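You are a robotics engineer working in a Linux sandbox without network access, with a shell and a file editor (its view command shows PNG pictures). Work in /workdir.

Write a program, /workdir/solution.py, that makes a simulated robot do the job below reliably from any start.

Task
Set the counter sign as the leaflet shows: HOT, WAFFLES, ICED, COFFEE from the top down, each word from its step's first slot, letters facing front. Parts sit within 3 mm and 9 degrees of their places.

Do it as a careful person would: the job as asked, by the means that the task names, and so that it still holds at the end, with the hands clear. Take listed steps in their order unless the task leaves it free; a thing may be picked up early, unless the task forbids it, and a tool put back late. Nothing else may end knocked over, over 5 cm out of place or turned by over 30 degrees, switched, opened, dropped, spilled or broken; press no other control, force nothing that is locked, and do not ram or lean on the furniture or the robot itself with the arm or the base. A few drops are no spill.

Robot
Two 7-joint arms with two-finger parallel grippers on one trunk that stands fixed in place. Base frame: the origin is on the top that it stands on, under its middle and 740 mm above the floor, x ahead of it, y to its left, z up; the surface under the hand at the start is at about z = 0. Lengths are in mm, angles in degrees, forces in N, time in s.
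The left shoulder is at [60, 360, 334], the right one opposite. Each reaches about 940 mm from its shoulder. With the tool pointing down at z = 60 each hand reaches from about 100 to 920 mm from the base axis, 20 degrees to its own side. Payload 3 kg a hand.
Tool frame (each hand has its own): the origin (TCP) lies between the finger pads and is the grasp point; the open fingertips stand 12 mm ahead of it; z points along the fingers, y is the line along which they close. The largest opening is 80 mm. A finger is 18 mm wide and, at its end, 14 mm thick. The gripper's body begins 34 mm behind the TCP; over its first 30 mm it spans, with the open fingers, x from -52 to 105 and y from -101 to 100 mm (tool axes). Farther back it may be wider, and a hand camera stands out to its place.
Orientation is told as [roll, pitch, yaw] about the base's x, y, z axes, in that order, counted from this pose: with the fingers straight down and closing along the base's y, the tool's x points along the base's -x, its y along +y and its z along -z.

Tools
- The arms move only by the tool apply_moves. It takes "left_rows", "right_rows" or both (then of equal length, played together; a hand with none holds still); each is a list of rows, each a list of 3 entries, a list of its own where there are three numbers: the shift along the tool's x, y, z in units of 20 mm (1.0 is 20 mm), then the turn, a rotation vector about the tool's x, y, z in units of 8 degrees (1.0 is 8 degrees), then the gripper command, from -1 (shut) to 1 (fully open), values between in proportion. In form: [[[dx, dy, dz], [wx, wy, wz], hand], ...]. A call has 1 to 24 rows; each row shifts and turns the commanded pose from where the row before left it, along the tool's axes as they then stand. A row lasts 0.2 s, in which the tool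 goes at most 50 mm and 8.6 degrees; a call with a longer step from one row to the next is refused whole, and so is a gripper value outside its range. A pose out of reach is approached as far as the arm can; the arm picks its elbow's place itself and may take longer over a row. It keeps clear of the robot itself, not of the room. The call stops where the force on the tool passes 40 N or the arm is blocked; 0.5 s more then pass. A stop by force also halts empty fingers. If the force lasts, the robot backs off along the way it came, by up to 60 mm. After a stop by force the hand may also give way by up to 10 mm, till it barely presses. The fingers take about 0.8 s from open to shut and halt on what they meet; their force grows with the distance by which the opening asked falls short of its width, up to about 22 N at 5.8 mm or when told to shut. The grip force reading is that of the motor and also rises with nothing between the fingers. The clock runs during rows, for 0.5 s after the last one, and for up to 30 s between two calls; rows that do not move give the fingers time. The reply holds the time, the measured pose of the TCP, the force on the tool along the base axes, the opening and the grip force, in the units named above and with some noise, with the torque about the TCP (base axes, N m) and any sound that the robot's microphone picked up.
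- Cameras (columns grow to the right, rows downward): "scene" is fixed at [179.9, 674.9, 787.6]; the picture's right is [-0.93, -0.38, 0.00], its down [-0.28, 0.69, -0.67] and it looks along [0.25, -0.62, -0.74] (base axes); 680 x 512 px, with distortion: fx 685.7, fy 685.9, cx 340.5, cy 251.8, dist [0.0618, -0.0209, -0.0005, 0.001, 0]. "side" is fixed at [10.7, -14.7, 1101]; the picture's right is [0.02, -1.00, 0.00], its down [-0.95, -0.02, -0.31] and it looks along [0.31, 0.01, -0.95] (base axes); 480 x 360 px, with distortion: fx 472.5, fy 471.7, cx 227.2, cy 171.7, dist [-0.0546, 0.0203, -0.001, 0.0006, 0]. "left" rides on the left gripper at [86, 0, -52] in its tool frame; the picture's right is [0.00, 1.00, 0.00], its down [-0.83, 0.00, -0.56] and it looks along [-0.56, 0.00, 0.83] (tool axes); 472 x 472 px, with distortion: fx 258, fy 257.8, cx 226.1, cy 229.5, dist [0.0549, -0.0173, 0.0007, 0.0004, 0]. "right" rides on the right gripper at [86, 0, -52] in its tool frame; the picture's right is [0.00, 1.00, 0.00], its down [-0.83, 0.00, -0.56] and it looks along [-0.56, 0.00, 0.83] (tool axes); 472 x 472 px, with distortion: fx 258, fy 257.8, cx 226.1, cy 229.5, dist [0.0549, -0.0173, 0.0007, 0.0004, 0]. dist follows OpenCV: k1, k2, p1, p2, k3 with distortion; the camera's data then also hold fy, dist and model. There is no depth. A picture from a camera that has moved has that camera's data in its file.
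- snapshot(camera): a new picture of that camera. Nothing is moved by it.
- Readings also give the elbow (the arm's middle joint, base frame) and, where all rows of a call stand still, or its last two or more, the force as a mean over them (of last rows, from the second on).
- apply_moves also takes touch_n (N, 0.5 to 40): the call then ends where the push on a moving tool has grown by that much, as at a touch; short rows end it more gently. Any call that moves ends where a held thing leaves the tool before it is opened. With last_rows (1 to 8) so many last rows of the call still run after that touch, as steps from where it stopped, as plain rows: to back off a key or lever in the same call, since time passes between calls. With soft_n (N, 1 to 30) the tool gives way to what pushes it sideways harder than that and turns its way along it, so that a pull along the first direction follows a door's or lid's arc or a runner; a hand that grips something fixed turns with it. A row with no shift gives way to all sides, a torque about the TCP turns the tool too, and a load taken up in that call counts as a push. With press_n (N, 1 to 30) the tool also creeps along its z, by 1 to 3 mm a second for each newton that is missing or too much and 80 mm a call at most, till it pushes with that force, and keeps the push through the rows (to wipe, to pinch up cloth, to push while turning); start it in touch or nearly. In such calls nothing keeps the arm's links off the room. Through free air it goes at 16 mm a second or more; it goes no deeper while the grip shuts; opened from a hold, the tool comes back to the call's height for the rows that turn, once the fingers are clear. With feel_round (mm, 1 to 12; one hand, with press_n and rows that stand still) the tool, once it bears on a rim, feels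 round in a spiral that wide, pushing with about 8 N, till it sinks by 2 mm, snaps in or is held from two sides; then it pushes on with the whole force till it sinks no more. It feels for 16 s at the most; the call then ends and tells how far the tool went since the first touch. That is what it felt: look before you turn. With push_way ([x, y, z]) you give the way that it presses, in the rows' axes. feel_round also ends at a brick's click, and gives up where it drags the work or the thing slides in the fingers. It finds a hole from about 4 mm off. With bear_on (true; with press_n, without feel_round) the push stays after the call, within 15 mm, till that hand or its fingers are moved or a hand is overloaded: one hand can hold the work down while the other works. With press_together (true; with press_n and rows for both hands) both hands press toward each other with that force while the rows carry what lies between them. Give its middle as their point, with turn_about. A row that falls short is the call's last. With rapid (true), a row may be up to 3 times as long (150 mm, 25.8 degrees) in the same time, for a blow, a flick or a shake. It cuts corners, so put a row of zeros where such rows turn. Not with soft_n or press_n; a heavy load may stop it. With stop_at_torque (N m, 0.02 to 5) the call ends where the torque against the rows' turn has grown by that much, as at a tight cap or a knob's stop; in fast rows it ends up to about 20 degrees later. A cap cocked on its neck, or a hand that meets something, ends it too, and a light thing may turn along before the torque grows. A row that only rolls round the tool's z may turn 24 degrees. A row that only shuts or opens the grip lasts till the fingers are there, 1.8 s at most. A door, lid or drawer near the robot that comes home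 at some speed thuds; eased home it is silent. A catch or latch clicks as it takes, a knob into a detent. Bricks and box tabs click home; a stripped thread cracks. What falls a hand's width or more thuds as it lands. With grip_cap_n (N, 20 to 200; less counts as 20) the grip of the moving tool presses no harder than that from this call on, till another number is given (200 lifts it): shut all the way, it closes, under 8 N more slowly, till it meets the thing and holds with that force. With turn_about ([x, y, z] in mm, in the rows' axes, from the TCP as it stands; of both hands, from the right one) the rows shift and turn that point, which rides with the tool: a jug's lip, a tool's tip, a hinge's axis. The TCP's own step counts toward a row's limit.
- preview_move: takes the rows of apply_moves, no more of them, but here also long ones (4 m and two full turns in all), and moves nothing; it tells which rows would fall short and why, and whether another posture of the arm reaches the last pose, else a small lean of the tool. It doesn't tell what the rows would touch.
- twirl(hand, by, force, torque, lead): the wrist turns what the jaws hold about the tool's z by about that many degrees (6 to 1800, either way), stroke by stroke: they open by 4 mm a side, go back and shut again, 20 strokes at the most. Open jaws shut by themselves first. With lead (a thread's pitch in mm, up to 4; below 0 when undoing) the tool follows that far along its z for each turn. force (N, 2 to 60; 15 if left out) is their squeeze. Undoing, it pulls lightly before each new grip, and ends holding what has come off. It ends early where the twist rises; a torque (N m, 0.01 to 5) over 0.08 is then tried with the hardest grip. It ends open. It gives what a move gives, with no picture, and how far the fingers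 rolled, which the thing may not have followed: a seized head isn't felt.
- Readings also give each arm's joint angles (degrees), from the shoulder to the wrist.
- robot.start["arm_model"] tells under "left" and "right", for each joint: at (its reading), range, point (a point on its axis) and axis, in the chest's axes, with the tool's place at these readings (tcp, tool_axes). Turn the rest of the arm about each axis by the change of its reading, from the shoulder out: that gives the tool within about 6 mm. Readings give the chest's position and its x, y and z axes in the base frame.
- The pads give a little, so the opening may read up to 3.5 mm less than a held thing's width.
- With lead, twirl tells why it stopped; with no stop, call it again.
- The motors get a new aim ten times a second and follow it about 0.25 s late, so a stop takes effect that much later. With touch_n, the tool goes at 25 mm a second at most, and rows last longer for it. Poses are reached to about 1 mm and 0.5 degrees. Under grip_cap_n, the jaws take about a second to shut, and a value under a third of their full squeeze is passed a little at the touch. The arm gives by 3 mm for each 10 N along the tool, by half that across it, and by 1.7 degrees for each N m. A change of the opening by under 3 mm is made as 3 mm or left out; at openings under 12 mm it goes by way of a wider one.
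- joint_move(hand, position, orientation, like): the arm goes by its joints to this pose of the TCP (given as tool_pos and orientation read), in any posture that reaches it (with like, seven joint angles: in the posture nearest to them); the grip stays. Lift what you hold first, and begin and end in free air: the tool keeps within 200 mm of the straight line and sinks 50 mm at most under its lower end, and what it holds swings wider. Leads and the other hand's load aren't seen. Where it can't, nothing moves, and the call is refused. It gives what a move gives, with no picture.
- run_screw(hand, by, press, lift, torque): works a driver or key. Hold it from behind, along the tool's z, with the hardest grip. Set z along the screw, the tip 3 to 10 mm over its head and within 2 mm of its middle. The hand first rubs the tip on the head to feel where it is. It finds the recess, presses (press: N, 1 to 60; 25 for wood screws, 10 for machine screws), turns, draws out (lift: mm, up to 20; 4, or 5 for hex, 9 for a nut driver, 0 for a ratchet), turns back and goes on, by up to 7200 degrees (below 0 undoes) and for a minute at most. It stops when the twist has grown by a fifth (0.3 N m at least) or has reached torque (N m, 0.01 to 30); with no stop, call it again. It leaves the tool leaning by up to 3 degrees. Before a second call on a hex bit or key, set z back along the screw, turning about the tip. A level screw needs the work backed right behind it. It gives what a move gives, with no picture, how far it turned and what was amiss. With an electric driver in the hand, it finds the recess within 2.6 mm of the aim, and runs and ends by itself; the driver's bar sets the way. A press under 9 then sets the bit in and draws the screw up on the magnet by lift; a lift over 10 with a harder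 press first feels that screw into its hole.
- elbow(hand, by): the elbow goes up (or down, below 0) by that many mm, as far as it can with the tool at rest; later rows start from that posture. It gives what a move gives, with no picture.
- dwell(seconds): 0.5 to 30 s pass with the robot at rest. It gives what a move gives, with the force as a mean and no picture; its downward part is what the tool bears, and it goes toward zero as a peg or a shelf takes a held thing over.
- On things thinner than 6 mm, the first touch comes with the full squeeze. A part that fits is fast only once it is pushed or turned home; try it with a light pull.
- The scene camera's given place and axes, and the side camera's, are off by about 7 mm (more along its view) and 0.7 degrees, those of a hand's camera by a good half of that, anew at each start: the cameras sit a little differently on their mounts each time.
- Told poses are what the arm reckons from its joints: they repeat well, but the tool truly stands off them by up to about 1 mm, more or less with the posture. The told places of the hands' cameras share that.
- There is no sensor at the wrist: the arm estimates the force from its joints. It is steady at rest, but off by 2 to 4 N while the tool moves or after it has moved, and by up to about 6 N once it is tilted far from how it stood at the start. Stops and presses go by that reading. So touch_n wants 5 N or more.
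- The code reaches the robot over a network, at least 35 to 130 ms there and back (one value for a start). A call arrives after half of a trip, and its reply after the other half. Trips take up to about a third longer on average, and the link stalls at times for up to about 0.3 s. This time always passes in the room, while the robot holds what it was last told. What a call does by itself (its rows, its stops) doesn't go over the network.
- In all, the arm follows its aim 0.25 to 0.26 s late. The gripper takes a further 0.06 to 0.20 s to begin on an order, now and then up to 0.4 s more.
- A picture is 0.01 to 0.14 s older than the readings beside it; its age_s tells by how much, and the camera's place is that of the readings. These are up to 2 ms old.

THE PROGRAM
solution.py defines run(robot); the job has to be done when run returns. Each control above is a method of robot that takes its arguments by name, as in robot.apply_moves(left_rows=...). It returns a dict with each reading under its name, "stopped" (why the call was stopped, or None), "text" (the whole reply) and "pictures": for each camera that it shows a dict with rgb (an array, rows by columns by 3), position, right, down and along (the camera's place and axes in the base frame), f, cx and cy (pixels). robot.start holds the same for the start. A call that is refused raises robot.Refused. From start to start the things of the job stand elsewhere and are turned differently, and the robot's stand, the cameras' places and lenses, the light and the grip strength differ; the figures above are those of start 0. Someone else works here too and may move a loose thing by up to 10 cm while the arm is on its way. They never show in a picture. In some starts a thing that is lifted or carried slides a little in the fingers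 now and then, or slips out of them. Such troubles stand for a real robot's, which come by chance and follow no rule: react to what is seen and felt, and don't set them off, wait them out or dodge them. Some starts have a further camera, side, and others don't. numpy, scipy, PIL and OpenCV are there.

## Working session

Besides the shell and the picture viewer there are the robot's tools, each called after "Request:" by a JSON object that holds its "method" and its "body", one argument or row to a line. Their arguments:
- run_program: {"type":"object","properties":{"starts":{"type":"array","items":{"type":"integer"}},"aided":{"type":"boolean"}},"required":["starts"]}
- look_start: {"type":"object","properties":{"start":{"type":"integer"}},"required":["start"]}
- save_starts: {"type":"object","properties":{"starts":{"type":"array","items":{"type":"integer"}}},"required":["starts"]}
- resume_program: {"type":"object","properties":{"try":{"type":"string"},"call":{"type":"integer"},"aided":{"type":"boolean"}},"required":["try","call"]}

Start 0 reads:
time: 0.0
left_tool_pos: [591.7, 171.3, 324.0]
left_orientation: [0.0, 0.0, 0.0]
left_ft_force: [0.0, 0.0, 0.0]
left_ft_torque: [0.0, 0.0, 0.0]
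left_finger_gap: 79.9
left_grip_force: 0.0
left_joint angles: [13.6, 3.3, 6.1, 115.7, -0.4, 61.0, 19.9]
left_elbow: [154.9, 328.0, 644.9]
right_tool_pos: [511.5, -355.1, 354.5]
right_orientation: [0.1, 0.0, -0.1]
right_ft_force: [0.0, 0.0, 0.0]
right_ft_torque: [0.0, 0.0, 0.0]
right_finger_gap: 79.9
right_grip_force: 0.1
right_joint angles: [0.3, -17.6, 0.2, 134.2, 0.1, 63.4, 0.5]
right_elbow: [43.0, -360.0, 660.1]
chest position: [-0.0, -0.0, 334.0]
chest axes: [[1.0, 0.0004, 0.0], [-0.0004, 1.0, 0.0], [0.0, 0.0, 1.0]]
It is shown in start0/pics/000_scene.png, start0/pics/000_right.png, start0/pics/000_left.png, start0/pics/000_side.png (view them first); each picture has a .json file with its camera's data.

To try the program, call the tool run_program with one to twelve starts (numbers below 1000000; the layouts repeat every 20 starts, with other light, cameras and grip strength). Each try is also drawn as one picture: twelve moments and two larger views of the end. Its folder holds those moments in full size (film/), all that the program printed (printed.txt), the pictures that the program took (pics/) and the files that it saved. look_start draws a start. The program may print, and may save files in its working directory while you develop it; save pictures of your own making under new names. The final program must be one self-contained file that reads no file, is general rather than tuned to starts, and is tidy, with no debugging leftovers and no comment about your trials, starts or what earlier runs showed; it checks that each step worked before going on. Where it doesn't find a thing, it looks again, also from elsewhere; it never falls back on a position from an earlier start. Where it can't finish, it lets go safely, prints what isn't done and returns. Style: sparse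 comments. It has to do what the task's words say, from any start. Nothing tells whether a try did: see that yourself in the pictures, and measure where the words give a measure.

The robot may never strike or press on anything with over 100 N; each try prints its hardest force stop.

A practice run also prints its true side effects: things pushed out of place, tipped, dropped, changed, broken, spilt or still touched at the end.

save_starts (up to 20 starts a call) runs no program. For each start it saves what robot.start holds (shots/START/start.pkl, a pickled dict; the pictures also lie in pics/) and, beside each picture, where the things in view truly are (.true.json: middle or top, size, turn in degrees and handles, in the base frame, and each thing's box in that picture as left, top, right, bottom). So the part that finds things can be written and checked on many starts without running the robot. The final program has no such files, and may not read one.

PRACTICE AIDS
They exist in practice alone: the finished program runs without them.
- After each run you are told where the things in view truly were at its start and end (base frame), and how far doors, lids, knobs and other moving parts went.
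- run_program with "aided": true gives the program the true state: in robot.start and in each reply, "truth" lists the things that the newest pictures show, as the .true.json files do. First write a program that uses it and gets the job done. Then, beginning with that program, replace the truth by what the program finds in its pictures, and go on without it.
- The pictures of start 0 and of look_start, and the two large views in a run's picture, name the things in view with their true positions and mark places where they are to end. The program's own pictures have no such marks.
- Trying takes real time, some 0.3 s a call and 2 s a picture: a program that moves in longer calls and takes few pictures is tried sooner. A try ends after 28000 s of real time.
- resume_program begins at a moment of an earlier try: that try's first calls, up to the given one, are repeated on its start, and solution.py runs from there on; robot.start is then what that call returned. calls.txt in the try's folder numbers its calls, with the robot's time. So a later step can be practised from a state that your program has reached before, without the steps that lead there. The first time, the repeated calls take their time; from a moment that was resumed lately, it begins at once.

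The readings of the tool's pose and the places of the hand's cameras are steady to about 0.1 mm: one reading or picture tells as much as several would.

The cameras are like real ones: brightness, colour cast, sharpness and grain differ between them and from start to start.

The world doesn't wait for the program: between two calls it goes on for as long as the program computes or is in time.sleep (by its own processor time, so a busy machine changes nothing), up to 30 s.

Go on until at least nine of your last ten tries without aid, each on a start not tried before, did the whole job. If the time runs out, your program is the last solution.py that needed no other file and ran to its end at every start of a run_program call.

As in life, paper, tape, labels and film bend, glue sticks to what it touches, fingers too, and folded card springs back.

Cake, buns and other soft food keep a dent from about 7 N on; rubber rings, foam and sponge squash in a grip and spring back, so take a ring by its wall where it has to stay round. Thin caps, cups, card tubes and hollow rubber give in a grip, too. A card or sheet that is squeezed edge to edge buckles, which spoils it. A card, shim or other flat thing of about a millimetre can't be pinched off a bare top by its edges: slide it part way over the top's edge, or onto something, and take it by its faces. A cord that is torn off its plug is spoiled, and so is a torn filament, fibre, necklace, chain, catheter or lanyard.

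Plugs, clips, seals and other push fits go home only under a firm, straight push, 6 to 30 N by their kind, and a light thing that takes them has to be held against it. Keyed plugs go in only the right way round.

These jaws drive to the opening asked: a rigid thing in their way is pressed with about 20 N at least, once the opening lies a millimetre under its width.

```bash
cd /workdir; ls -laR . | head -50; cat start0/pics/*.json; nproc; free -g; python3 -c "import cv2, scipy, numpy, PIL; print(cv2.__version__, scipy.__version__, numpy.__version__, PIL.__version__)"; pip list 2>/dev/null
```

```text
.:
total 16
drwxr-xr-x  4 agent agent 4096 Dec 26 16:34 .
drwxr-xr-x 22 root  root  4096 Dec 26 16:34 ..
drwxr-xr-x  2 agent agent 4096 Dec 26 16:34 pics
drwxr-xr-x  3 agent agent 4096 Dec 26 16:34 start0

./pics:
total 8
drwxr-xr-x 2 agent agent 4096 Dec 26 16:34 .
drwxr-xr-x 4 agent agent 4096 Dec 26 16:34 ..

./start0:
total 12
drwxr-xr-x 3 agent agent 4096 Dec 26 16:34 .
drwxr-xr-x 4 agent agent 4096 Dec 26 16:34 ..
drwxr-xr-x 2 agent agent 4096 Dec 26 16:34 pics

./start0/pics:
total 1372
drwxr-xr-x 2 agent agent   4096 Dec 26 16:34 .
drwxr-xr-x 3 agent agent   4096 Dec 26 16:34 ..
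-rw-r--r-- 1 agent agent    270 Jan  1  1970 000_left.json
-rw-r--r-- 1 agent agent 279621 Jan  1  1970 000_left.png
-rw-r--r-- 1 agent agent    272 Jan  1  1970 000_right.json
-rw-r--r-- 1 agent agent 265436 Jan  1  1970 000_right.png
-rw-r--r-- 1 agent agent    274 Jan  1  1970 000_scene.json
-rw-r--r-- 1 agent agent 547147 Jan  1  1970 000_scene.png
-rw-r--r-- 1 agent agent    270 Jan  1  1970 000_side.json
-rw-r--r-- 1 agent agent 282600 Jan  1  1970 000_side.png
{"position": [505.4, 171.4, 375.4], "right": [0.0003, 1.0, -0.0009], "down": [0.8269, 0.0003, 0.5623], "along": [0.5623, -0.001, -0.8269], "f": 258.0, "cx": 226.1, "cy": 229.5, "fy": 257.8, "dist": [0.0549, -0.0173, 0.0007, 0.0004, 0], "model": "radial", "age_s": 0.036}{"position": [425.6, -356.4, 407.6], "right": [0.0017, 1.0, 0.0004], "down": [0.8279, -0.0017, 0.5609], "along": [0.5609, -0.0006, -0.8279], "f": 258.0, "cx": 226.1, "cy": 229.5, "fy": 257.8, "dist": [0.0549, -0.0173, 0.0007, 0.0004, 0], "model": "radial", "age_s": 0.029}{"position": [179.9, 674.9, 787.6], "right": [-0.9256, -0.3784, 0.0], "down": [-0.2816, 0.6889, -0.6679], "along": [0.2527, -0.6182, -0.7443], "f": 685.7, "cx": 340.5, "cy": 251.8, "fy": 685.9, "dist": [0.0618, -0.0209, -0.0005, 0.001, 0], "model": "radial", "age_s": 0.046}{"position": [10.7, -14.7, 1101.0], "right": [0.0213, -0.9998, 0.0], "down": [-0.9498, -0.0203, -0.3122], "along": [0.3122, 0.0067, -0.95], "f": 472.5, "cx": 227.2, "cy": 171.7, "fy": 471.7, "dist": [-0.0546, 0.0203, -0.001, 0.0006, 0], "model": "radial", "age_s": 0.04}2
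               total        used        free      shared  buff/cache   available
Mem:               3           0           3           0           0           3
Swap:              0           0           0
4.12.0 1.16.1 2.3.5 12.3.0
```

View /workdir/start0/pics/000_scene.png

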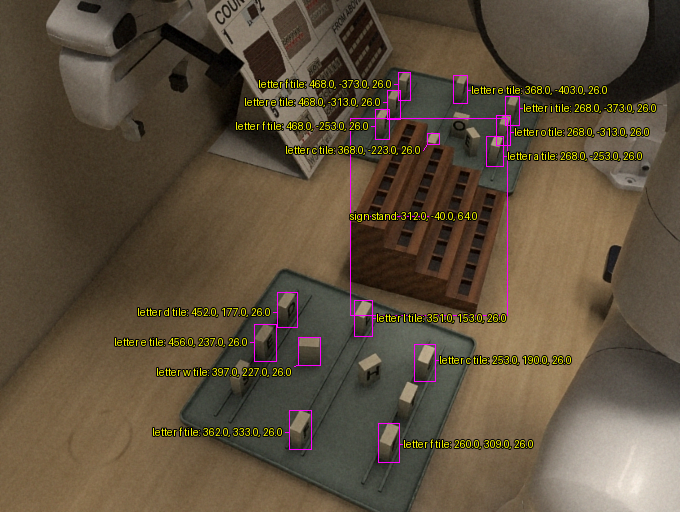

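View /workdir/start0/pics/000_right.png

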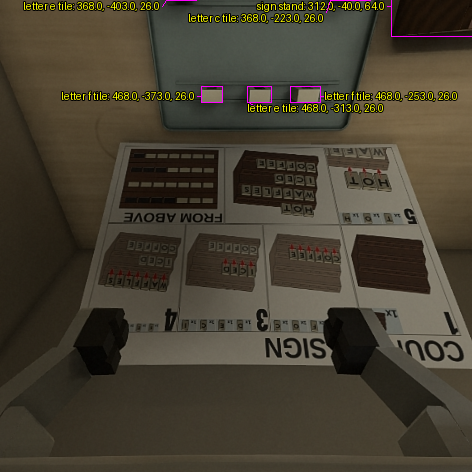

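View /workdir/start0/pics/000_left.png

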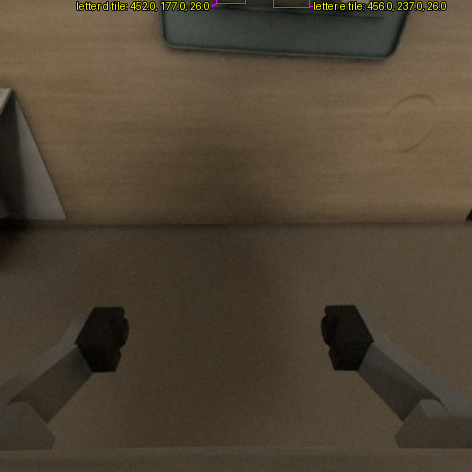

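View /workdir/start0/pics/000_side.png

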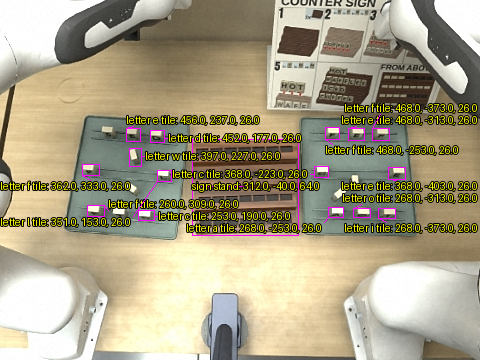

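Request:
{"method": "save_starts", "body": {
  "starts": [0,1,2,3,4,5,6,7,8,9,10,11,12,13,14,15,16,17,18,19]
}}

```text
shots/0: start.pkl, pics/000_scene.true.json, pics/000_right.true.json, pics/000_left.true.json, pics/000_side.true.json
shots/1: start.pkl, pics/000_scene.true.json, pics/000_right.true.json, pics/000_left.true.json, pics/000_side.true.json
shots/2: start.pkl, pics/000_scene.true.json, pics/000_right.true.json, pics/000_left.true.json, pics/000_side.true.json
shots/3: start.pkl, pics/000_scene.true.json, pics/000_right.true.json, pics/000_left.true.json, pics/000_side.true.json
shots/4: start.pkl, pics/000_scene.true.json, pics/000_right.true.json, pics/000_left.true.json, pics/000_side.true.json
shots/5: start.pkl, pics/000_scene.true.json, pics/000_right.true.json, pics/000_left.true.json, pics/000_side.true.json
shots/6: start.pkl, pics/000_scene.true.json, pics/000_right.true.json, pics/000_left.true.json, pics/000_side.true.json
shots/7: start.pkl, pics/000_scene.true.json, pics/000_right.true.json, pics/000_left.true.json, pics/000_side.true.json
shots/8: start.pkl, pics/000_scene.true.json, pics/000_right.true.json, pics/000_left.true.json, pics/000_side.true.json
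shots/9: start.pkl, pics/000_scene.true.json, pics/000_right.true.json, pics/000_left.true.json, pics/000_side.true.json
shots/10: start.pkl, pics/000_scene.true.json, pics/000_right.true.json, pics/000_left.true.json, pics/000_side.true.json
shots/11: start.pkl, pics/000_scene.true.json, pics/000_right.true.json, pics/000_left.true.json, pics/000_side.true.json
shots/12: start.pkl, pics/000_scene.true.json, pics/000_right.true.json, pics/000_left.true.json, pics/000_side.true.json
shots/13: start.pkl, pics/000_scene.true.json, pics/000_right.true.json, pics/000_left.true.json, pics/000_side.true.json
shots/14: start.pkl, pics/000_scene.true.json, pics/000_right.true.json, pics/000_left.true.json, pics/000_side.true.json
shots/15: start.pkl, pics/000_scene.true.json, pics/000_right.true.json, pics/000_left.true.json, pics/000_side.true.json
shots/16: start.pkl, pics/000_scene.true.json, pics/000_right.true.json, pics/000_left.true.json, pics/000_side.true.json
shots/17: start.pkl, pics/000_scene.true.json, pics/000_right.true.json, pics/000_left.true.json, pics/000_side.true.json
shots/18: start.pkl, pics/000_scene.true.json, pics/000_right.true.json, pics/000_left.true.json, pics/000_side.true.json
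shots/19: start.pkl, pics/000_scene.true.json, pics/000_right.true.json, pics/000_left.true.json, pics/000_side.true.json
```

```bash
cd /workdir; ls -la shots/0 shots/0/pics; cat shots/0/pics/000_side.true.json; echo; python3 -c "
import pickle
s=pickle.load(open('shots/0/start.pkl','rb'))
for k,v in s.items():
    if k=='pictures':
        for c,p in v.items():
            print(c,{kk:(vv.shape if kk=='rgb' else vv) for kk,vv in p.items()})
    else: print(k,v)
"
```

```text
shots/0:
total 2852
drwxr-xr-x  3 agent agent    4096 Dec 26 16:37 .
drwxr-xr-x 22 agent agent    4096 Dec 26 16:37 ..
drwxr-xr-x  2 agent agent    4096 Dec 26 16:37 pics
-rw-r--r--  1 agent agent 2905024 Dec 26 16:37 start.pkl

shots/0/pics:
total 1416
drwxr-xr-x 2 agent agent   4096 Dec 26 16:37 .
drwxr-xr-x 3 agent agent   4096 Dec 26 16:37 ..
-rw-r--r-- 1 agent agent    270 Jan  1  1970 000_left.json
-rw-r--r-- 1 agent agent 300889 Jan  1  1970 000_left.png
-rw-r--r-- 1 agent agent   2313 Jan  1  1970 000_left.true.json
-rw-r--r-- 1 agent agent    272 Jan  1  1970 000_right.json
-rw-r--r-- 1 agent agent 266520 Jan  1  1970 000_right.png
-rw-r--r-- 1 agent agent   2425 Jan  1  1970 000_right.true.json
-rw-r--r-- 1 agent agent    274 Jan  1  1970 000_scene.json
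-rw-r--r-- 1 agent agent 558684 Jan  1  1970 000_scene.png
-rw-r--r-- 1 agent agent   2719 Jan  1  1970 000_scene.true.json
-rw-r--r-- 1 agent agent    270 Jan  1  1970 000_side.json
-rw-r--r-- 1 agent agent 272366 Jan  1  1970 000_side.png
-rw-r--r-- 1 agent agent   2720 Jan  1  1970 000_side.true.json
{"time_s": 0.0, "things": [{"name": "sign stand", "centre": [312.0, -40.0, 64.0], "size": [233.0, 184.0, 128.0], "yaw": -87.0, "tilt": 0, "foot_top_z": [0.0, 128.0], "box": [192, 139, 298, 235]}, {"name": "letter c tile", "centre": [253.0, 190.0, 26.0], "size": [26.0, 15.0, 44.0], "yaw": -94.0, "tilt": 0, "foot_top_z": [4.0, 48.0], "box": [138, 210, 154, 220]}, {"name": "letter o tile", "centre": [268.0, -313.0, 26.0], "size": [26.0, 15.0, 44.0], "yaw": -90.0, "tilt": 0, "foot_top_z": [4.0, 48.0], "box": [353, 208, 370, 217]}, {"name": "letter f tile", "centre": [362.0, 333.0, 26.0], "size": [26.0, 15.0, 44.0], "yaw": -94.0, "tilt": 0, "foot_top_z": [4.0, 48.0], "box": [82, 164, 99, 175]}, {"name": "letter f tile", "centre": [260.0, 309.0, 26.0], "size": [26.0, 15.0, 44.0], "yaw": -94.0, "tilt": 0, "foot_top_z": [4.0, 48.0], "box": [87, 205, 104, 216]}, {"name": "letter e tile", "centre": [456.0, 237.0, 26.0], "size": [26.0, 15.0, 44.0], "yaw": -94.0, "tilt": 0, "foot_top_z": [4.0, 48.0], "box": [126, 128, 140, 141]}, {"name": "letter e tile", "centre": [368.0, -403.0, 26.0], "size": [26.0, 15.0, 44.0], "yaw": -90.0, "tilt": 0, "foot_top_z": [4.0, 48.0], "box": [388, 167, 405, 179]}, {"name": "letter i tile", "centre": [268.0, -373.0, 26.0], "size": [26.0, 15.0, 44.0], "yaw": -90.0, "tilt": 0, "foot_top_z": [4.0, 48.0], "box": [378, 208, 395, 218]}, {"name": "letter c tile", "centre": [368.0, -223.0, 26.0], "size": [26.0, 15.0, 44.0], "yaw": -90.0, "tilt": 0, "foot_top_z":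 [4.0, 48.0], "box": [314, 166, 328, 177]}, {"name": "letter e tile", "centre": [468.0, -313.0, 26.0], "size": [26.0, 15.0, 44.0], "yaw": -90.0, "tilt": 0, "foot_top_z": [4.0, 48.0], "box": [348, 128, 364, 140]}, {"name": "letter d tile", "centre": [452.0, 177.0, 26.0], "size": [26.0, 15.0, 44.0], "yaw": -94.0, "tilt": 0, "foot_top_z": [4.0, 48.0], "box": [150, 130, 164, 142]}, {"name": "letter w tile", "centre": [397.0, 227.0, 26.0], "size": [26.0, 15.0, 44.0], "yaw": 19.0, "tilt": 0, "foot_top_z": [4.0, 48.0], "box": [129, 148, 141, 166]}, {"name": "letter a tile", "centre": [268.0, -253.0, 26.0], "size": [26.0, 15.0, 44.0], "yaw": -90.0, "tilt": 0, "foot_top_z": [4.0, 48.0], "box": [328, 207, 343, 217]}, {"name": "letter f tile", "centre": [468.0, -253.0, 26.0], "size": [26.0, 15.0, 44.0], "yaw": -90.0, "tilt": 0, "foot_top_z": [4.0, 48.0], "box": [325, 127, 339, 139]}, {"name": "letter f tile", "centre": [468.0, -373.0, 26.0], "size": [26.0, 15.0, 44.0], "yaw": -90.0, "tilt": 0, "foot_top_z": [4.0, 48.0], "box": [372, 128, 389, 140]}, {"name": "letter l tile", "centre": [351.0, 153.0, 26.0], "size": [26.0, 15.0, 44.0], "yaw": -94.0, "tilt": 0, "foot_top_z": [4.0, 48.0], "box": [157, 170, 171, 181]}]}
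stopped None
text time: 0.0
left_tool_pos: [591.7, 171.3, 324.0]
left_orientation: [0.0, 0.0, 0.0]
left_ft_force: [0.0, 0.0, 0.0]
left_ft_torque: [0.0, 0.0, 0.0]
left_finger_gap: 79.9
left_grip_force: 0.0
left_joint angles: [13.6, 3.3, 6.1, 115.7, -0.4, 61.0, 19.9]
left_elbow: [154.9, 328.0, 644.9]
right_tool_pos: [511.5, -355.1, 354.5]
right_orientation: [0.1, 0.0, -0.1]
right_ft_force: [0.0, 0.0, 0.0]
right_ft_torque: [0.0, 0.0, 0.0]
right_finger_gap: 79.9
right_grip_force: 0.1
right_joint angles: [0.3, -17.6, 0.2, 134.2, 0.1, 63.4, 0.5]
right_elbow: [43.0, -360.0, 660.1]
chest position: [-0.0, -0.0, 334.0]
chest axes: [[1.0, 0.0004, 0.0], [-0.0004, 1.0, 0.0], [0.0, 0.0, 1.0]]
time 0.0
left_tool_pos [591.7, 171.3, 324.0]
left_orientation [0.0, 0.0, 0.0]
left_ft_force [0.0, 0.0, 0.0]
left_ft_torque [0.0, 0.0, 0.0]
left_finger_gap 79.9
left_grip_force 0.0
left_joint angles [13.6, 3.3, 6.1, 115.7, -0.4, 61.0, 19.9]
left_elbow [154.9, 328.0, 644.9]
right_tool_pos [511.5, -355.1, 354.5]
right_orientation [0.1, 0.0, -0.1]
right_ft_force [0.0, 0.0, 0.0]
right_ft_torque [0.0, 0.0, 0.0]
right_finger_gap 79.9
right_grip_force 0.1
right_joint angles [0.3, -17.6, 0.2, 134.2, 0.1, 63.4, 0.5]
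right_elbow [43.0, -360.0, 660.1]
chest position [-0.0, -0.0, 334.0]
chest axes [[1.0, 0.0004, 0.0], [-0.0004, 1.0, 0.0], [0.0, 0.0, 1.0]]
scene {'position': array([179.9, 674.9, 787.6]), 'right': array([-0.9256, -0.3784,  0.    ]), 'down': array([-0.2816,  0.6889, -0.6679]), 'along': array([ 0.2527, -0.6182, -0.7443]), 'f': 685.7, 'cx': 340.5, 'cy': 251.8, 'fy': 685.9, 'dist': array([ 0.0618, -0.0209, -0.0005,  0.001 ,  0.    ]), 'model': 'radial', 'age_s': 0.046, 'rgb': (512, 680, 3)}
right {'position': array([ 425.6, -356.4,  407.6]), 'right': array([1.7e-03, 1.0e+00, 4.0e-04]), 'down': array([ 0.8279, -0.0017,  0.5609]), 'along': array([ 5.609e-01, -6.000e-04, -8.279e-01]), 'f': 258.0, 'cx': 226.1, 'cy': 229.5, 'fy': 257.8, 'dist': array([ 0.0549, -0.0173,  0.0007,  0.0004,  0.    ]), 'model': 'radial', 'age_s': 0.029, 'rgb': (472, 472, 3)}
left {'position': array([505.4, 171.4, 375.4]), 'right': array([ 3.e-04,  1.e+00, -9.e-04]), 'down': array([8.269e-01, 3.000e-04, 5.623e-01]), 'along': array([ 0.5623, -0.001 , -0.8269]), 'f': 258.0, 'cx': 226.1, 'cy': 229.5, 'fy': 257.8, 'dist': array([ 0.0549, -0.0173,  0.0007,  0.0004,  0.    ]), 'model': 'radial', 'age_s': 0.036, 'rgb': (472, 472, 3)}
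side {'position': array([  10.7,  -14.7, 1101. ]), 'right': array([ 0.0213, -0.9998,  0.    ]), 'down': array([-0.9498, -0.0203, -0.3122]), 'along': array([ 0.3122,  0.0067, -0.95  ]), 'f': 472.5, 'cx': 227.2, 'cy': 171.7, 'fy': 471.7, 'dist': array([-0.0546,  0.0203, -0.001 ,  0.0006,  0.    ]), 'model': 'radial', 'age_s': 0.04, 'rgb': (360, 480, 3)}
arm_model {'left': {'at': [13.58, 3.28, 6.08, 115.72, -0.4, 61.0, 19.86], 'range': [[-164.0, 164.0], [-99.0, 99.0], [-164.0, 164.0], [6.0, 174.0], [-164.0, 164.0], [-33.0, 179.0], [-209.0, 119.0]], 'point': [[60.0, 360.0, 0.0], [60.0, 360.0, 0.0], [77.6, 355.8, 315.5], [155.1, 328.0, 310.8], [508.9, 201.0, 196.9], [508.9, 201.0, 196.9], [591.7, 171.1, 90.0]], 'axis': [[0.0, 0.0, -1.0], [0.2348, 0.972, 0.0], [-0.0555, 0.0134, -0.9984], [0.3363, 0.9417, -0.0061], [-0.8228, 0.2969, 0.4845], [0.3395, 0.9406, 0.0001], [-0.0004, 0.0, 1.0]], 'slides': [False, False, False, False, False, False, False], 'tcp': [591.7, 171.1, -10.0], 'tool_axes': [[-1.0, -0.0003, -0.0004], [-0.0003, 1.0, 0.0], [0.0004, 0.0, -1.0]]}, 'right': {'at': [0.31, -17.59, 0.23, 134.23, 0.15, 63.4, 0.54], 'range': [[-164.0, 164.0], [-99.0, 99.0], [-164.0, 164.0], [6.0, 174.0], [-164.0, 164.0], [-33.0, 179.0], [-209.0, 119.0]], 'point': [[60.0, -360.0, 0.0], [60.0, -360.0, 0.0], [-35.5, -360.5, 301.3], [43.2, -359.8, 326.2], [423.4, -356.3, 227.7], [423.4, -356.3, 227.7], [511.3, -355.5, 120.7]], 'axis': [[0.0, 0.0, 1.0], [-0.0054, 1.0, 0.0], [-0.3022, -0.0016, 0.9533], [-0.0093, 1.0, -0.0012], [0.8938, 0.0078, -0.4484], [-0.0082, 1.0, 0.001], [-0.0008, 0.001, -1.0]], 'slides': [False, False, False, False, False, False, False], 'tcp': [511.2, -355.4, 20.7], 'tool_axes': [[-1.0, 0.0013, 0.0008], [0.0013, 1.0, 0.001], [-0.0008, 0.001, -1.0]]}}
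```

```bash
cd /workdir; cat > /tmp/summ.py <<'E'
import json,glob,pickle
for s in range(20):
    th={}
    for f in glob.glob(f'shots/{s}/pics/*.true.json'):
        for t in json.load(open(f))['things']:
            th[(t['name'],tuple(t['centre']))]=t
    st=pickle.load(open(f'shots/{s}/start.pkl','rb'))
    print('==',s,list(st['pictures']),len(th),st['left_tool_pos'],st['right_tool_pos'], st['chest position'], st['pictures']['scene']['position'])
    out=[]
    for k,t in sorted(th.items()):
        if 'tile' in t['name']:
            out.append(f"{t['name'][7]}({t['centre'][0]:.0f},{t['centre'][1]:.0f},{t['centre'][2]:.0f};{t['yaw']:.0f},{t['tilt']})")
        else: print('  ',t)
    print('   ',' '.join(out), set(tuple(t['size']) for t in th.values() if 'tile' in t['name']))
E
python3 /tmp/summ.py
```

```text
== 0 ['scene', 'right', 'left', 'side'] 16 [591.7, 171.3, 324.0] [511.5, -355.1, 354.5] [-0.0, -0.0, 334.0] [179.9 674.9 787.6]
   {'name': 'sign stand', 'centre': [312.0, -40.0, 64.0], 'size': [233.0, 184.0, 128.0], 'yaw': -87.0, 'tilt': 0, 'foot_top_z': [0.0, 128.0]}
    a(268,-253,26;-90,0) c(253,190,26;-94,0) c(368,-223,26;-90,0) d(452,177,26;-94,0) e(368,-403,26;-90,0) e(456,237,26;-94,0) e(468,-313,26;-90,0) f(260,309,26;-94,0) f(362,333,26;-94,0) f(468,-373,26;-90,0) f(468,-253,26;-90,0) i(268,-373,26;-90,0) l(351,153,26;-94,0) o(268,-313,26;-90,0) w(397,227,26;19,0) {(26.0, 15.0, 44.0)}
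== 1 ['scene', 'right', 'left', 'side'] 16 [574.0, 387.1, 305.7] [564.7, -102.3, 282.9] [0.1, -0.1, 334.1] [-26.2 824.9 670.6]
   {'name': 'sign stand', 'centre': [368.0, 62.0, 64.0], 'size': [233.0, 184.0, 128.0], 'yaw': -90.0, 'tilt': 0, 'foot_top_z': [0.0, 128.0], 'box': [-22, -19, 35, 22]}
    a(250,-177,26;-88,0) c(266,290,26;-84,0) c(349,-144,26;-88,0) d(464,311,26;-84,0) e(355,-324,26;-88,0) e(452,-231,26;-88,0) e(458,371,26;-84,0) f(253,410,26;-84,0) f(350,450,26;-84,0) f(450,-171,26;-88,0) f(454,-291,26;-88,0) i(254,-297,26;-88,0) l(368,271,26;-84,0) o(252,-237,26;-88,0) w(314,331,26;85,0) {(26.0, 15.0, 44.0)}
== 2 ['scene', 'right', 'left', 'side'] 16 [665.4, 117.6, 366.0] [453.2, -321.5, 314.1] [-0.1, 0.1, 334.1] [567.1 644.7 797.9]
   {'name': 'sign stand', 'centre': [358.0, -37.0, 64.0], 'size': [233.0, 184.0, 128.0], 'yaw': -93.0, 'tilt': 0, 'foot_top_z': [0.0, 128.0]}
    a(268,-253,26;-90,0) c(267,200,26;-91,0) c(368,-223,26;-90,0) d(467,197,26;-91,0) e(368,-403,26;-90,0) e(440,-289,26;89,0) e(468,257,26;-91,0) f(270,320,26;-91,0) f(370,348,26;-91,0) f(436,-331,26;103,0) f(468,-373,26;-90,0) i(268,-373,26;-90,0) l(367,168,26;-91,0) o(268,-313,26;-90,0) w(314,213,26;168,0) {(26.0, 15.0, 44.0)}
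== 3 ['scene', 'right', 'left', 'side'] 16 [542.0, 140.5, 282.5] [605.5, -317.6, 280.6] [-0.1, -0.1, 333.8] [287.4 635.  841.5]
   {'name': 'sign stand', 'centre': [366.0, -43.0, 64.0], 'size': [233.0, 184.0, 128.0], 'yaw': -89.0, 'tilt': 0, 'foot_top_z': [0.0, 128.0], 'box': [-22, -19, 167, 63]}
    a(249,-257,26;-92,0) c(277,193,26;-91,0) c(350,-230,26;-92,0) d(477,190,26;-91,0) e(344,-410,26;-92,0) e(447,-324,26;-92,0) e(478,250,26;-91,0) f(279,313,26;-91,0) f(379,341,26;-91,0) f(445,-384,26;-92,0) f(449,-264,26;-92,0) i(245,-377,26;-92,0) l(377,161,26;-91,0) o(247,-317,26;-92,0) w(414,280,26;-132,0) {(26.0, 15.0, 44.0)}
== 4 ['scene', 'right', 'left', 'side'] 16 [475.5, 390.0, 365.0] [651.0, -68.6, 291.6] [0.2, 0.0, 334.1] [211.5 827.3 689.3]
   {'name': 'sign stand', 'centre': [343.0, 68.0, 64.0], 'size': [233.0, 184.0, 128.0], 'yaw': 7.0, 'tilt': 0, 'foot_top_z': [0.0, 128.0], 'box': [-22, -19, 75, 121]}
    a(261,-159,26;-89,0) c(279,282,26;-87,0) c(361,-127,26;-89,0) d(479,293,26;-87,0) e(365,-307,26;-89,0) e(463,-215,26;-89,0) e(475,353,26;-87,0) f(272,401,26;-87,0) f(370,437,26;-87,0) f(461,-155,26;-89,0) f(464,-275,26;-89,0) i(264,-279,26;-89,0) l(380,257,26;-87,0) o(263,-219,26;-89,0) w(315,371,26;-129,0) {(26.0, 15.0, 44.0)}
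== 5 ['scene', 'right', 'left', 'side'] 16 [555.2, 70.5, 305.2] [478.1, -311.4, 351.9] [0.2, 0.2, 334.0] [  29.9 1763.1 1318.6]
   {'name': 'sign stand', 'centre': [321.0, -86.0, 64.0], 'size': [233.0, 184.0, 128.0], 'yaw': -92.0, 'tilt': 0, 'foot_top_z': [0.0, 128.0], 'box': [102, -18, 178, -13]}
    a(268,-303,26;-90,0) c(286,127,26;-88,0) c(368,-273,26;-90,0) d(486,133,26;-88,0) e(368,-453,26;-90,0) e(468,-363,26;-90,0) e(484,193,26;-88,0) f(282,246,26;-88,0) f(381,280,26;-88,0) f(429,-372,26;-99,0) f(468,-423,26;-90,0) i(268,-423,26;-90,0) l(387,100,26;-88,0) o(268,-363,26;-90,0) w(337,129,26;86,0) {(26.0, 15.0, 44.0)}
== 6 ['scene', 'right', 'left', 'side'] 16 [636.8, 189.1, 355.8] [465.7, -243.5, 385.5] [-0.1, -0.1, 333.8] [-93.1   0.9 885.9]
   {'name': 'sign stand', 'centre': [329.0, -43.0, 64.0], 'size': [233.0, 184.0, 128.0], 'yaw': -88.0, 'tilt': 0, 'foot_top_z': [0.0, 128.0]}
    a(263,-256,26;-90,0) c(247,179,26;-88,0) c(363,-226,26;-90,0) d(447,187,26;-88,0) e(363,-406,26;-90,0) e(444,247,26;-88,0) e(463,-316,26;-90,0) f(242,299,26;-88,0) f(341,333,26;-88,0) f(431,-311,26;176,0) f(463,-376,26;-90,0) i(263,-376,26;-90,0) l(348,153,26;-88,0) o(263,-316,26;-90,0) w(284,263,26;-76,0) {(26.0, 15.0, 44.0)}
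== 7 ['scene', 'right', 'left', 'side'] 16 [624.3, 123.8, 356.6] [507.4, -309.3, 330.8] [0.0, 0.0, 333.9] [-95.5  -9.4 884.4]
   {'name': 'sign stand', 'centre': [318.0, -38.0, 64.0], 'size': [233.0, 184.0, 128.0], 'yaw': -90.0, 'tilt': 0, 'foot_top_z': [0.0, 128.0]}
    a(210,-258,26;-89,0) c(254,188,26;-83,0) c(310,-226,26;-89,0) d(453,213,26;-83,0) e(313,-406,26;-89,0) e(411,-314,26;-89,0) e(445,272,26;-83,0) f(239,307,26;-83,0) f(335,349,26;-83,0) f(410,-254,26;-89,0) f(412,-374,26;-89,0) i(213,-378,26;-89,0) l(357,170,26;-83,0) o(211,-318,26;-89,0) w(372,252,26;90,0) {(26.0, 15.0, 44.0)}
== 8 ['scene', 'right', 'left', 'side'] 16 [569.9, 310.7, 329.6] [477.6, -228.2, 292.0] [-0.0, 0.1, 334.0] [ 49.8 753.3 707.8]
   {'name': 'sign stand', 'centre': [361.0, 11.0, 64.0], 'size': [233.0, 184.0, 128.0], 'yaw': -90.0, 'tilt': 0, 'foot_top_z': [0.0, 128.0], 'box': [-22, -19, 61, 12]}
    a(262,-204,26;-95,0) c(286,240,26;-94,0) c(364,-182,26;-95,0) d(486,227,26;-94,0) e(349,-362,26;-95,0) e(456,-280,26;-95,0) e(489,287,26;-94,0) f(294,360,26;-94,0) f(395,383,26;-94,0) f(451,-340,26;-95,0) f(461,-220,26;-95,0) i(252,-323,26;-95,0) l(384,204,26;-94,0) o(257,-263,26;-95,0) w(349,347,26;60,0) {(26.0, 15.0, 44.0)}
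== 9 ['scene', 'right', 'left', 'side'] 16 [605.5, 110.8, 346.4] [457.9, -278.3, 302.0] [0.2, 0.1, 334.0] [-89.8  -9.5 884.9]
   {'name': 'sign stand', 'centre': [350.0, -41.0, 64.0], 'size': [233.0, 184.0, 128.0], 'yaw': -89.0, 'tilt': 0, 'foot_top_z': [0.0, 128.0]}
    a(257,-273,26;-92,0) c(269,176,26;-90,0) c(358,-246,26;-92,0) d(469,175,26;-90,0) e(352,-426,26;-92,0) e(429,-324,26;-34,0) e(469,235,26;-90,0) f(270,296,26;-90,0) f(370,326,26;-90,0) f(453,-400,26;-92,0) f(487,-295,26;-92,0) i(253,-393,26;-92,0) l(369,146,26;-90,0) o(255,-333,26;-92,0) w(430,216,26;106,0) {(26.0, 15.0, 44.0)}
== 10 ['scene', 'right', 'left', 'side'] 16 [595.6, 102.0, 372.6] [597.5, -327.9, 335.3] [0.2, -0.2, 333.9] [ 389.   852.9 1099.9]
   {'name': 'sign stand', 'centre': [373.0, -39.0, 64.0], 'size': [233.0, 184.0, 128.0], 'yaw': -89.0, 'tilt': 0, 'foot_top_z': [0.0, 128.0], 'box': [-22, -19, 208, 2]}
    a(268,-253,26;-90,0) c(268,177,26;-90,0) c(368,-223,26;-90,0) d(468,177,26;-90,0) e(368,-403,26;-90,0) e(468,-313,26;-90,0) e(468,237,26;-90,0) f(268,297,26;-90,0) f(368,327,26;-90,0) f(430,-305,26;165,0) f(468,-373,26;-90,0) i(268,-373,26;-90,0) l(368,147,26;-90,0) o(268,-313,26;-90,0) w(422,193,26;29,0) {(26.0, 15.0, 44.0)}
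== 11 ['scene', 'right', 'left', 'side'] 16 [612.8, 126.0, 341.9] [529.6, -253.8, 279.5] [0.0, -0.0, 333.8] [-93.7 -10.4 886.1]
   {'name': 'sign stand', 'centre': [368.0, -38.0, 64.0], 'size': [233.0, 184.0, 128.0], 'yaw': -90.0, 'tilt': 0, 'foot_top_z': [0.0, 128.0]}
    a(268,-253,26;-90,0) c(273,202,26;-89,0) c(368,-223,26;-90,0) d(473,206,26;-89,0) e(368,-403,26;-90,0) e(430,-332,26;-5,0) e(472,266,26;-89,0) f(271,322,26;-89,0) f(370,354,26;-89,0) f(468,-373,26;-90,0) f(468,-253,26;-90,0) i(268,-373,26;-90,0) l(374,174,26;-89,0) o(268,-313,26;-90,0) w(427,270,26;18,0) {(26.0, 15.0, 44.0)}
== 12 ['scene', 'right', 'left', 'side'] 16 [513.2, 288.3, 297.2] [595.6, -175.7, 361.2] [-0.1, -0.0, 334.1] [242.8 657.9 916.1]
   {'name': 'sign stand', 'centre': [389.0, 57.0, 64.0], 'size': [233.0, 184.0, 128.0], 'yaw': -88.0, 'tilt': 0, 'foot_top_z': [0.0, 128.0], 'box': [-22, -19, 137, 132]}
    a(247,-153,26;-91,0) c(271,290,26;-92,0) c(348,-124,26;-91,0) d(471,285,26;-92,0) e(345,-304,26;-91,0) e(380,-240,26;133,0) e(447,-215,26;-91,0) e(473,345,26;-92,0) f(274,410,26;-92,0) f(375,437,26;-92,0) f(446,-275,26;-91,0) f(447,-155,26;-91,0) l(370,257,26;-92,0) s(474,405,26;-92,0) w(408,295,26;152,0) {(26.0, 15.0, 44.0)}
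== 13 ['scene', 'right', 'left', 'side'] 16 [655.8, 139.7, 302.4] [521.4, -306.1, 348.8] [-0.0, 0.1, 333.9] [-89.9  -2.3 888.9]
   {'name': 'sign stand', 'centre': [401.0, -37.0, 64.0], 'size': [233.0, 184.0, 128.0], 'yaw': -93.0, 'tilt': 0, 'foot_top_z': [0.0, 128.0]}
    a(238,-258,26;-92,0) c(248,198,26;-87,0) c(339,-232,26;-92,0) d(448,209,26;-87,0) e(331,-412,26;-92,0) e(435,-326,26;-92,0) e(445,269,26;-87,0) f(242,318,26;-87,0) f(340,353,26;-87,0) f(432,-386,26;-92,0) f(437,-266,26;-92,0) i(232,-378,26;-92,0) l(349,174,26;-87,0) o(235,-318,26;-92,0) w(318,289,26;61,0) {(26.0, 15.0, 44.0)}
== 14 ['scene', 'right', 'left', 'side'] 16 [592.3, 139.0, 362.0] [585.1, -364.7, 364.0] [-0.0, -0.0, 334.0] [165.1 694.5 727.9]
   {'name': 'sign stand', 'centre': [289.0, -35.0, 64.0], 'size': [233.0, 184.0, 128.0], 'yaw': -89.0, 'tilt': 0, 'foot_top_z': [0.0, 128.0]}
    a(218,-253,26;-90,0) c(225,183,26;-92,0) c(318,-223,26;-90,0) d(425,177,26;-92,0) e(318,-403,26;-90,0) e(379,-364,26;131,0) e(427,237,26;-92,0) f(229,303,26;-92,0) f(330,330,26;-92,0) f(418,-373,26;-90,0) f(418,-253,26;-90,0) i(218,-373,26;-90,0) l(324,150,26;-92,0) o(218,-313,26;-90,0) w(294,214,26;160,0) {(26.0, 15.0, 44.0)}
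== 15 ['scene', 'right', 'left', 'side'] 16 [653.7, 114.1, 324.8] [482.4, -266.1, 378.6] [-0.2, 0.1, 334.0] [-91.1  -2.4 887.8]
   {'name': 'sign stand', 'centre': [376.0, -40.0, 64.0], 'size': [233.0, 184.0, 128.0], 'yaw': -89.0, 'tilt': 0, 'foot_top_z': [0.0, 128.0]}
    a(254,-252,26;-89,0) c(272,197,26;-85,0) c(353,-221,26;-89,0) d(471,215,26;-85,0) e(355,-401,26;-89,0) e(466,275,26;-85,0) e(482,-307,26;109,0) f(262,317,26;-85,0) f(359,355,26;-85,0) f(429,-292,26;-67,0) f(455,-370,26;-89,0) i(255,-372,26;-89,0) l(374,176,26;-85,0) o(254,-312,26;-89,0) w(427,247,26;-53,0) {(26.0, 15.0, 44.0)}
== 16 ['scene', 'right', 'left', 'side'] 16 [466.1, 134.6, 362.5] [526.5, -386.1, 313.9] [0.2, 0.0, 334.0] [196.4 589.3 897.4]
   {'name': 'sign stand', 'centre': [302.0, -35.0, 64.0], 'size': [233.0, 184.0, 128.0], 'yaw': -90.0, 'tilt': 0, 'foot_top_z': [0.0, 128.0], 'box': [-22, -19, 189, 65]}
    a(218,-253,26;-90,0) c(187,187,26;-91,0) c(318,-223,26;-90,0) d(387,184,26;-91,0) e(318,-403,26;-90,0) e(388,244,26;-91,0) e(418,-313,26;-90,0) f(189,307,26;-91,0) f(290,335,26;-91,0) f(381,-295,26;123,0) f(418,-373,26;-90,0) i(218,-373,26;-90,0) l(287,155,26;-91,0) o(218,-313,26;-90,0) w(335,270,26;27,0) {(26.0, 15.0, 44.0)}
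== 17 ['scene', 'right', 'left', 'side'] 16 [679.1, 162.8, 281.4] [623.7, -309.4, 293.2] [-0.1, -0.1, 333.9] [465.4 752.9 647.5]
   {'name': 'sign stand', 'centre': [330.0, -33.0, 64.0], 'size': [233.0, 184.0, 128.0], 'yaw': -90.0, 'tilt': 0, 'foot_top_z': [0.0, 128.0]}
    a(268,-253,26;-90,0) c(268,177,26;-90,0) c(368,-223,26;-90,0) d(468,177,26;-90,0) e(368,-403,26;-90,0) e(468,237,26;-90,0) e(469,-334,26;-90,0) f(267,297,26;-90,0) f(367,327,26;-90,0) f(430,-251,26;101,0) f(468,-373,26;-90,0) i(268,-373,26;-90,0) l(368,147,26;-90,0) o(268,-313,26;-90,0) w(428,289,26;-153,0) {(26.0, 15.0, 44.0)}
== 18 ['scene', 'right', 'left', 'side'] 16 [547.8, 105.7, 301.2] [506.7, -227.4, 346.0] [-0.0, -0.0, 333.9] [ 550.  1035.6  840. ]
   {'name': 'sign stand', 'centre': [301.0, -42.0, 64.0], 'size': [233.0, 184.0, 128.0], 'yaw': -91.0, 'tilt': 0, 'foot_top_z': [0.0, 128.0]}
    a(268,-253,26;-90,0) c(273,181,26;-90,0) c(368,-223,26;-90,0) d(473,182,26;-90,0) e(368,-403,26;-90,0) e(468,-313,26;-90,0) e(473,242,26;-90,0) f(273,301,26;-90,0) f(372,331,26;-90,0) f(468,-373,26;-90,0) f(468,-253,26;-90,0) i(268,-373,26;-90,0) l(373,151,26;-90,0) o(268,-313,26;-90,0) w(416,182,26;-32,0) {(26.0, 15.0, 44.0)}
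== 19 ['scene', 'right', 'left', 'side'] 16 [466.0, 273.0, 307.2] [533.8, -136.4, 303.8] [0.1, 0.0, 334.2] [136.7 704.1 871. ]
   {'name': 'sign stand', 'centre': [368.0, 62.0, 64.0], 'size': [233.0, 184.0, 128.0], 'yaw': -90.0, 'tilt': 0, 'foot_top_z': [0.0, 128.0], 'box': [-22, -19, 155, 159]}
    a(268,-153,26;-90,0) c(264,275,26;-90,0) c(368,-123,26;-90,0) d(464,276,26;-90,0) e(368,-303,26;-90,0) e(431,-242,26;-10,0) e(464,336,26;-90,0) f(263,395,26;-90,0) f(363,425,26;-90,0) f(468,-273,26;-90,0) f(468,-153,26;-90,0) i(268,-273,26;-90,0) l(364,245,26;-90,0) o(268,-213,26;-90,0) w(319,313,26;27,0) {(26.0, 15.0, 44.0)}
```

```bash
cd /workdir; mkdir -p view; python3 -c "
import cv2,numpy as np
for part in range(2):
    ims=[cv2.imread(f'shots/{s}/pics/000_scene.png') for s in range(part*10,part*10+10)]
    ims=[cv2.resize(i,(510,384),interpolation=cv2.INTER_AREA) for i in ims]+[np.zeros((384,510,3),np.uint8)]*2
    cv2.imwrite(f'view/scenes{part}.png',np.vstack([np.hstack(ims[i*4:i*4+4]) for i in range(3)]))
"
```

```text
(no output)
```

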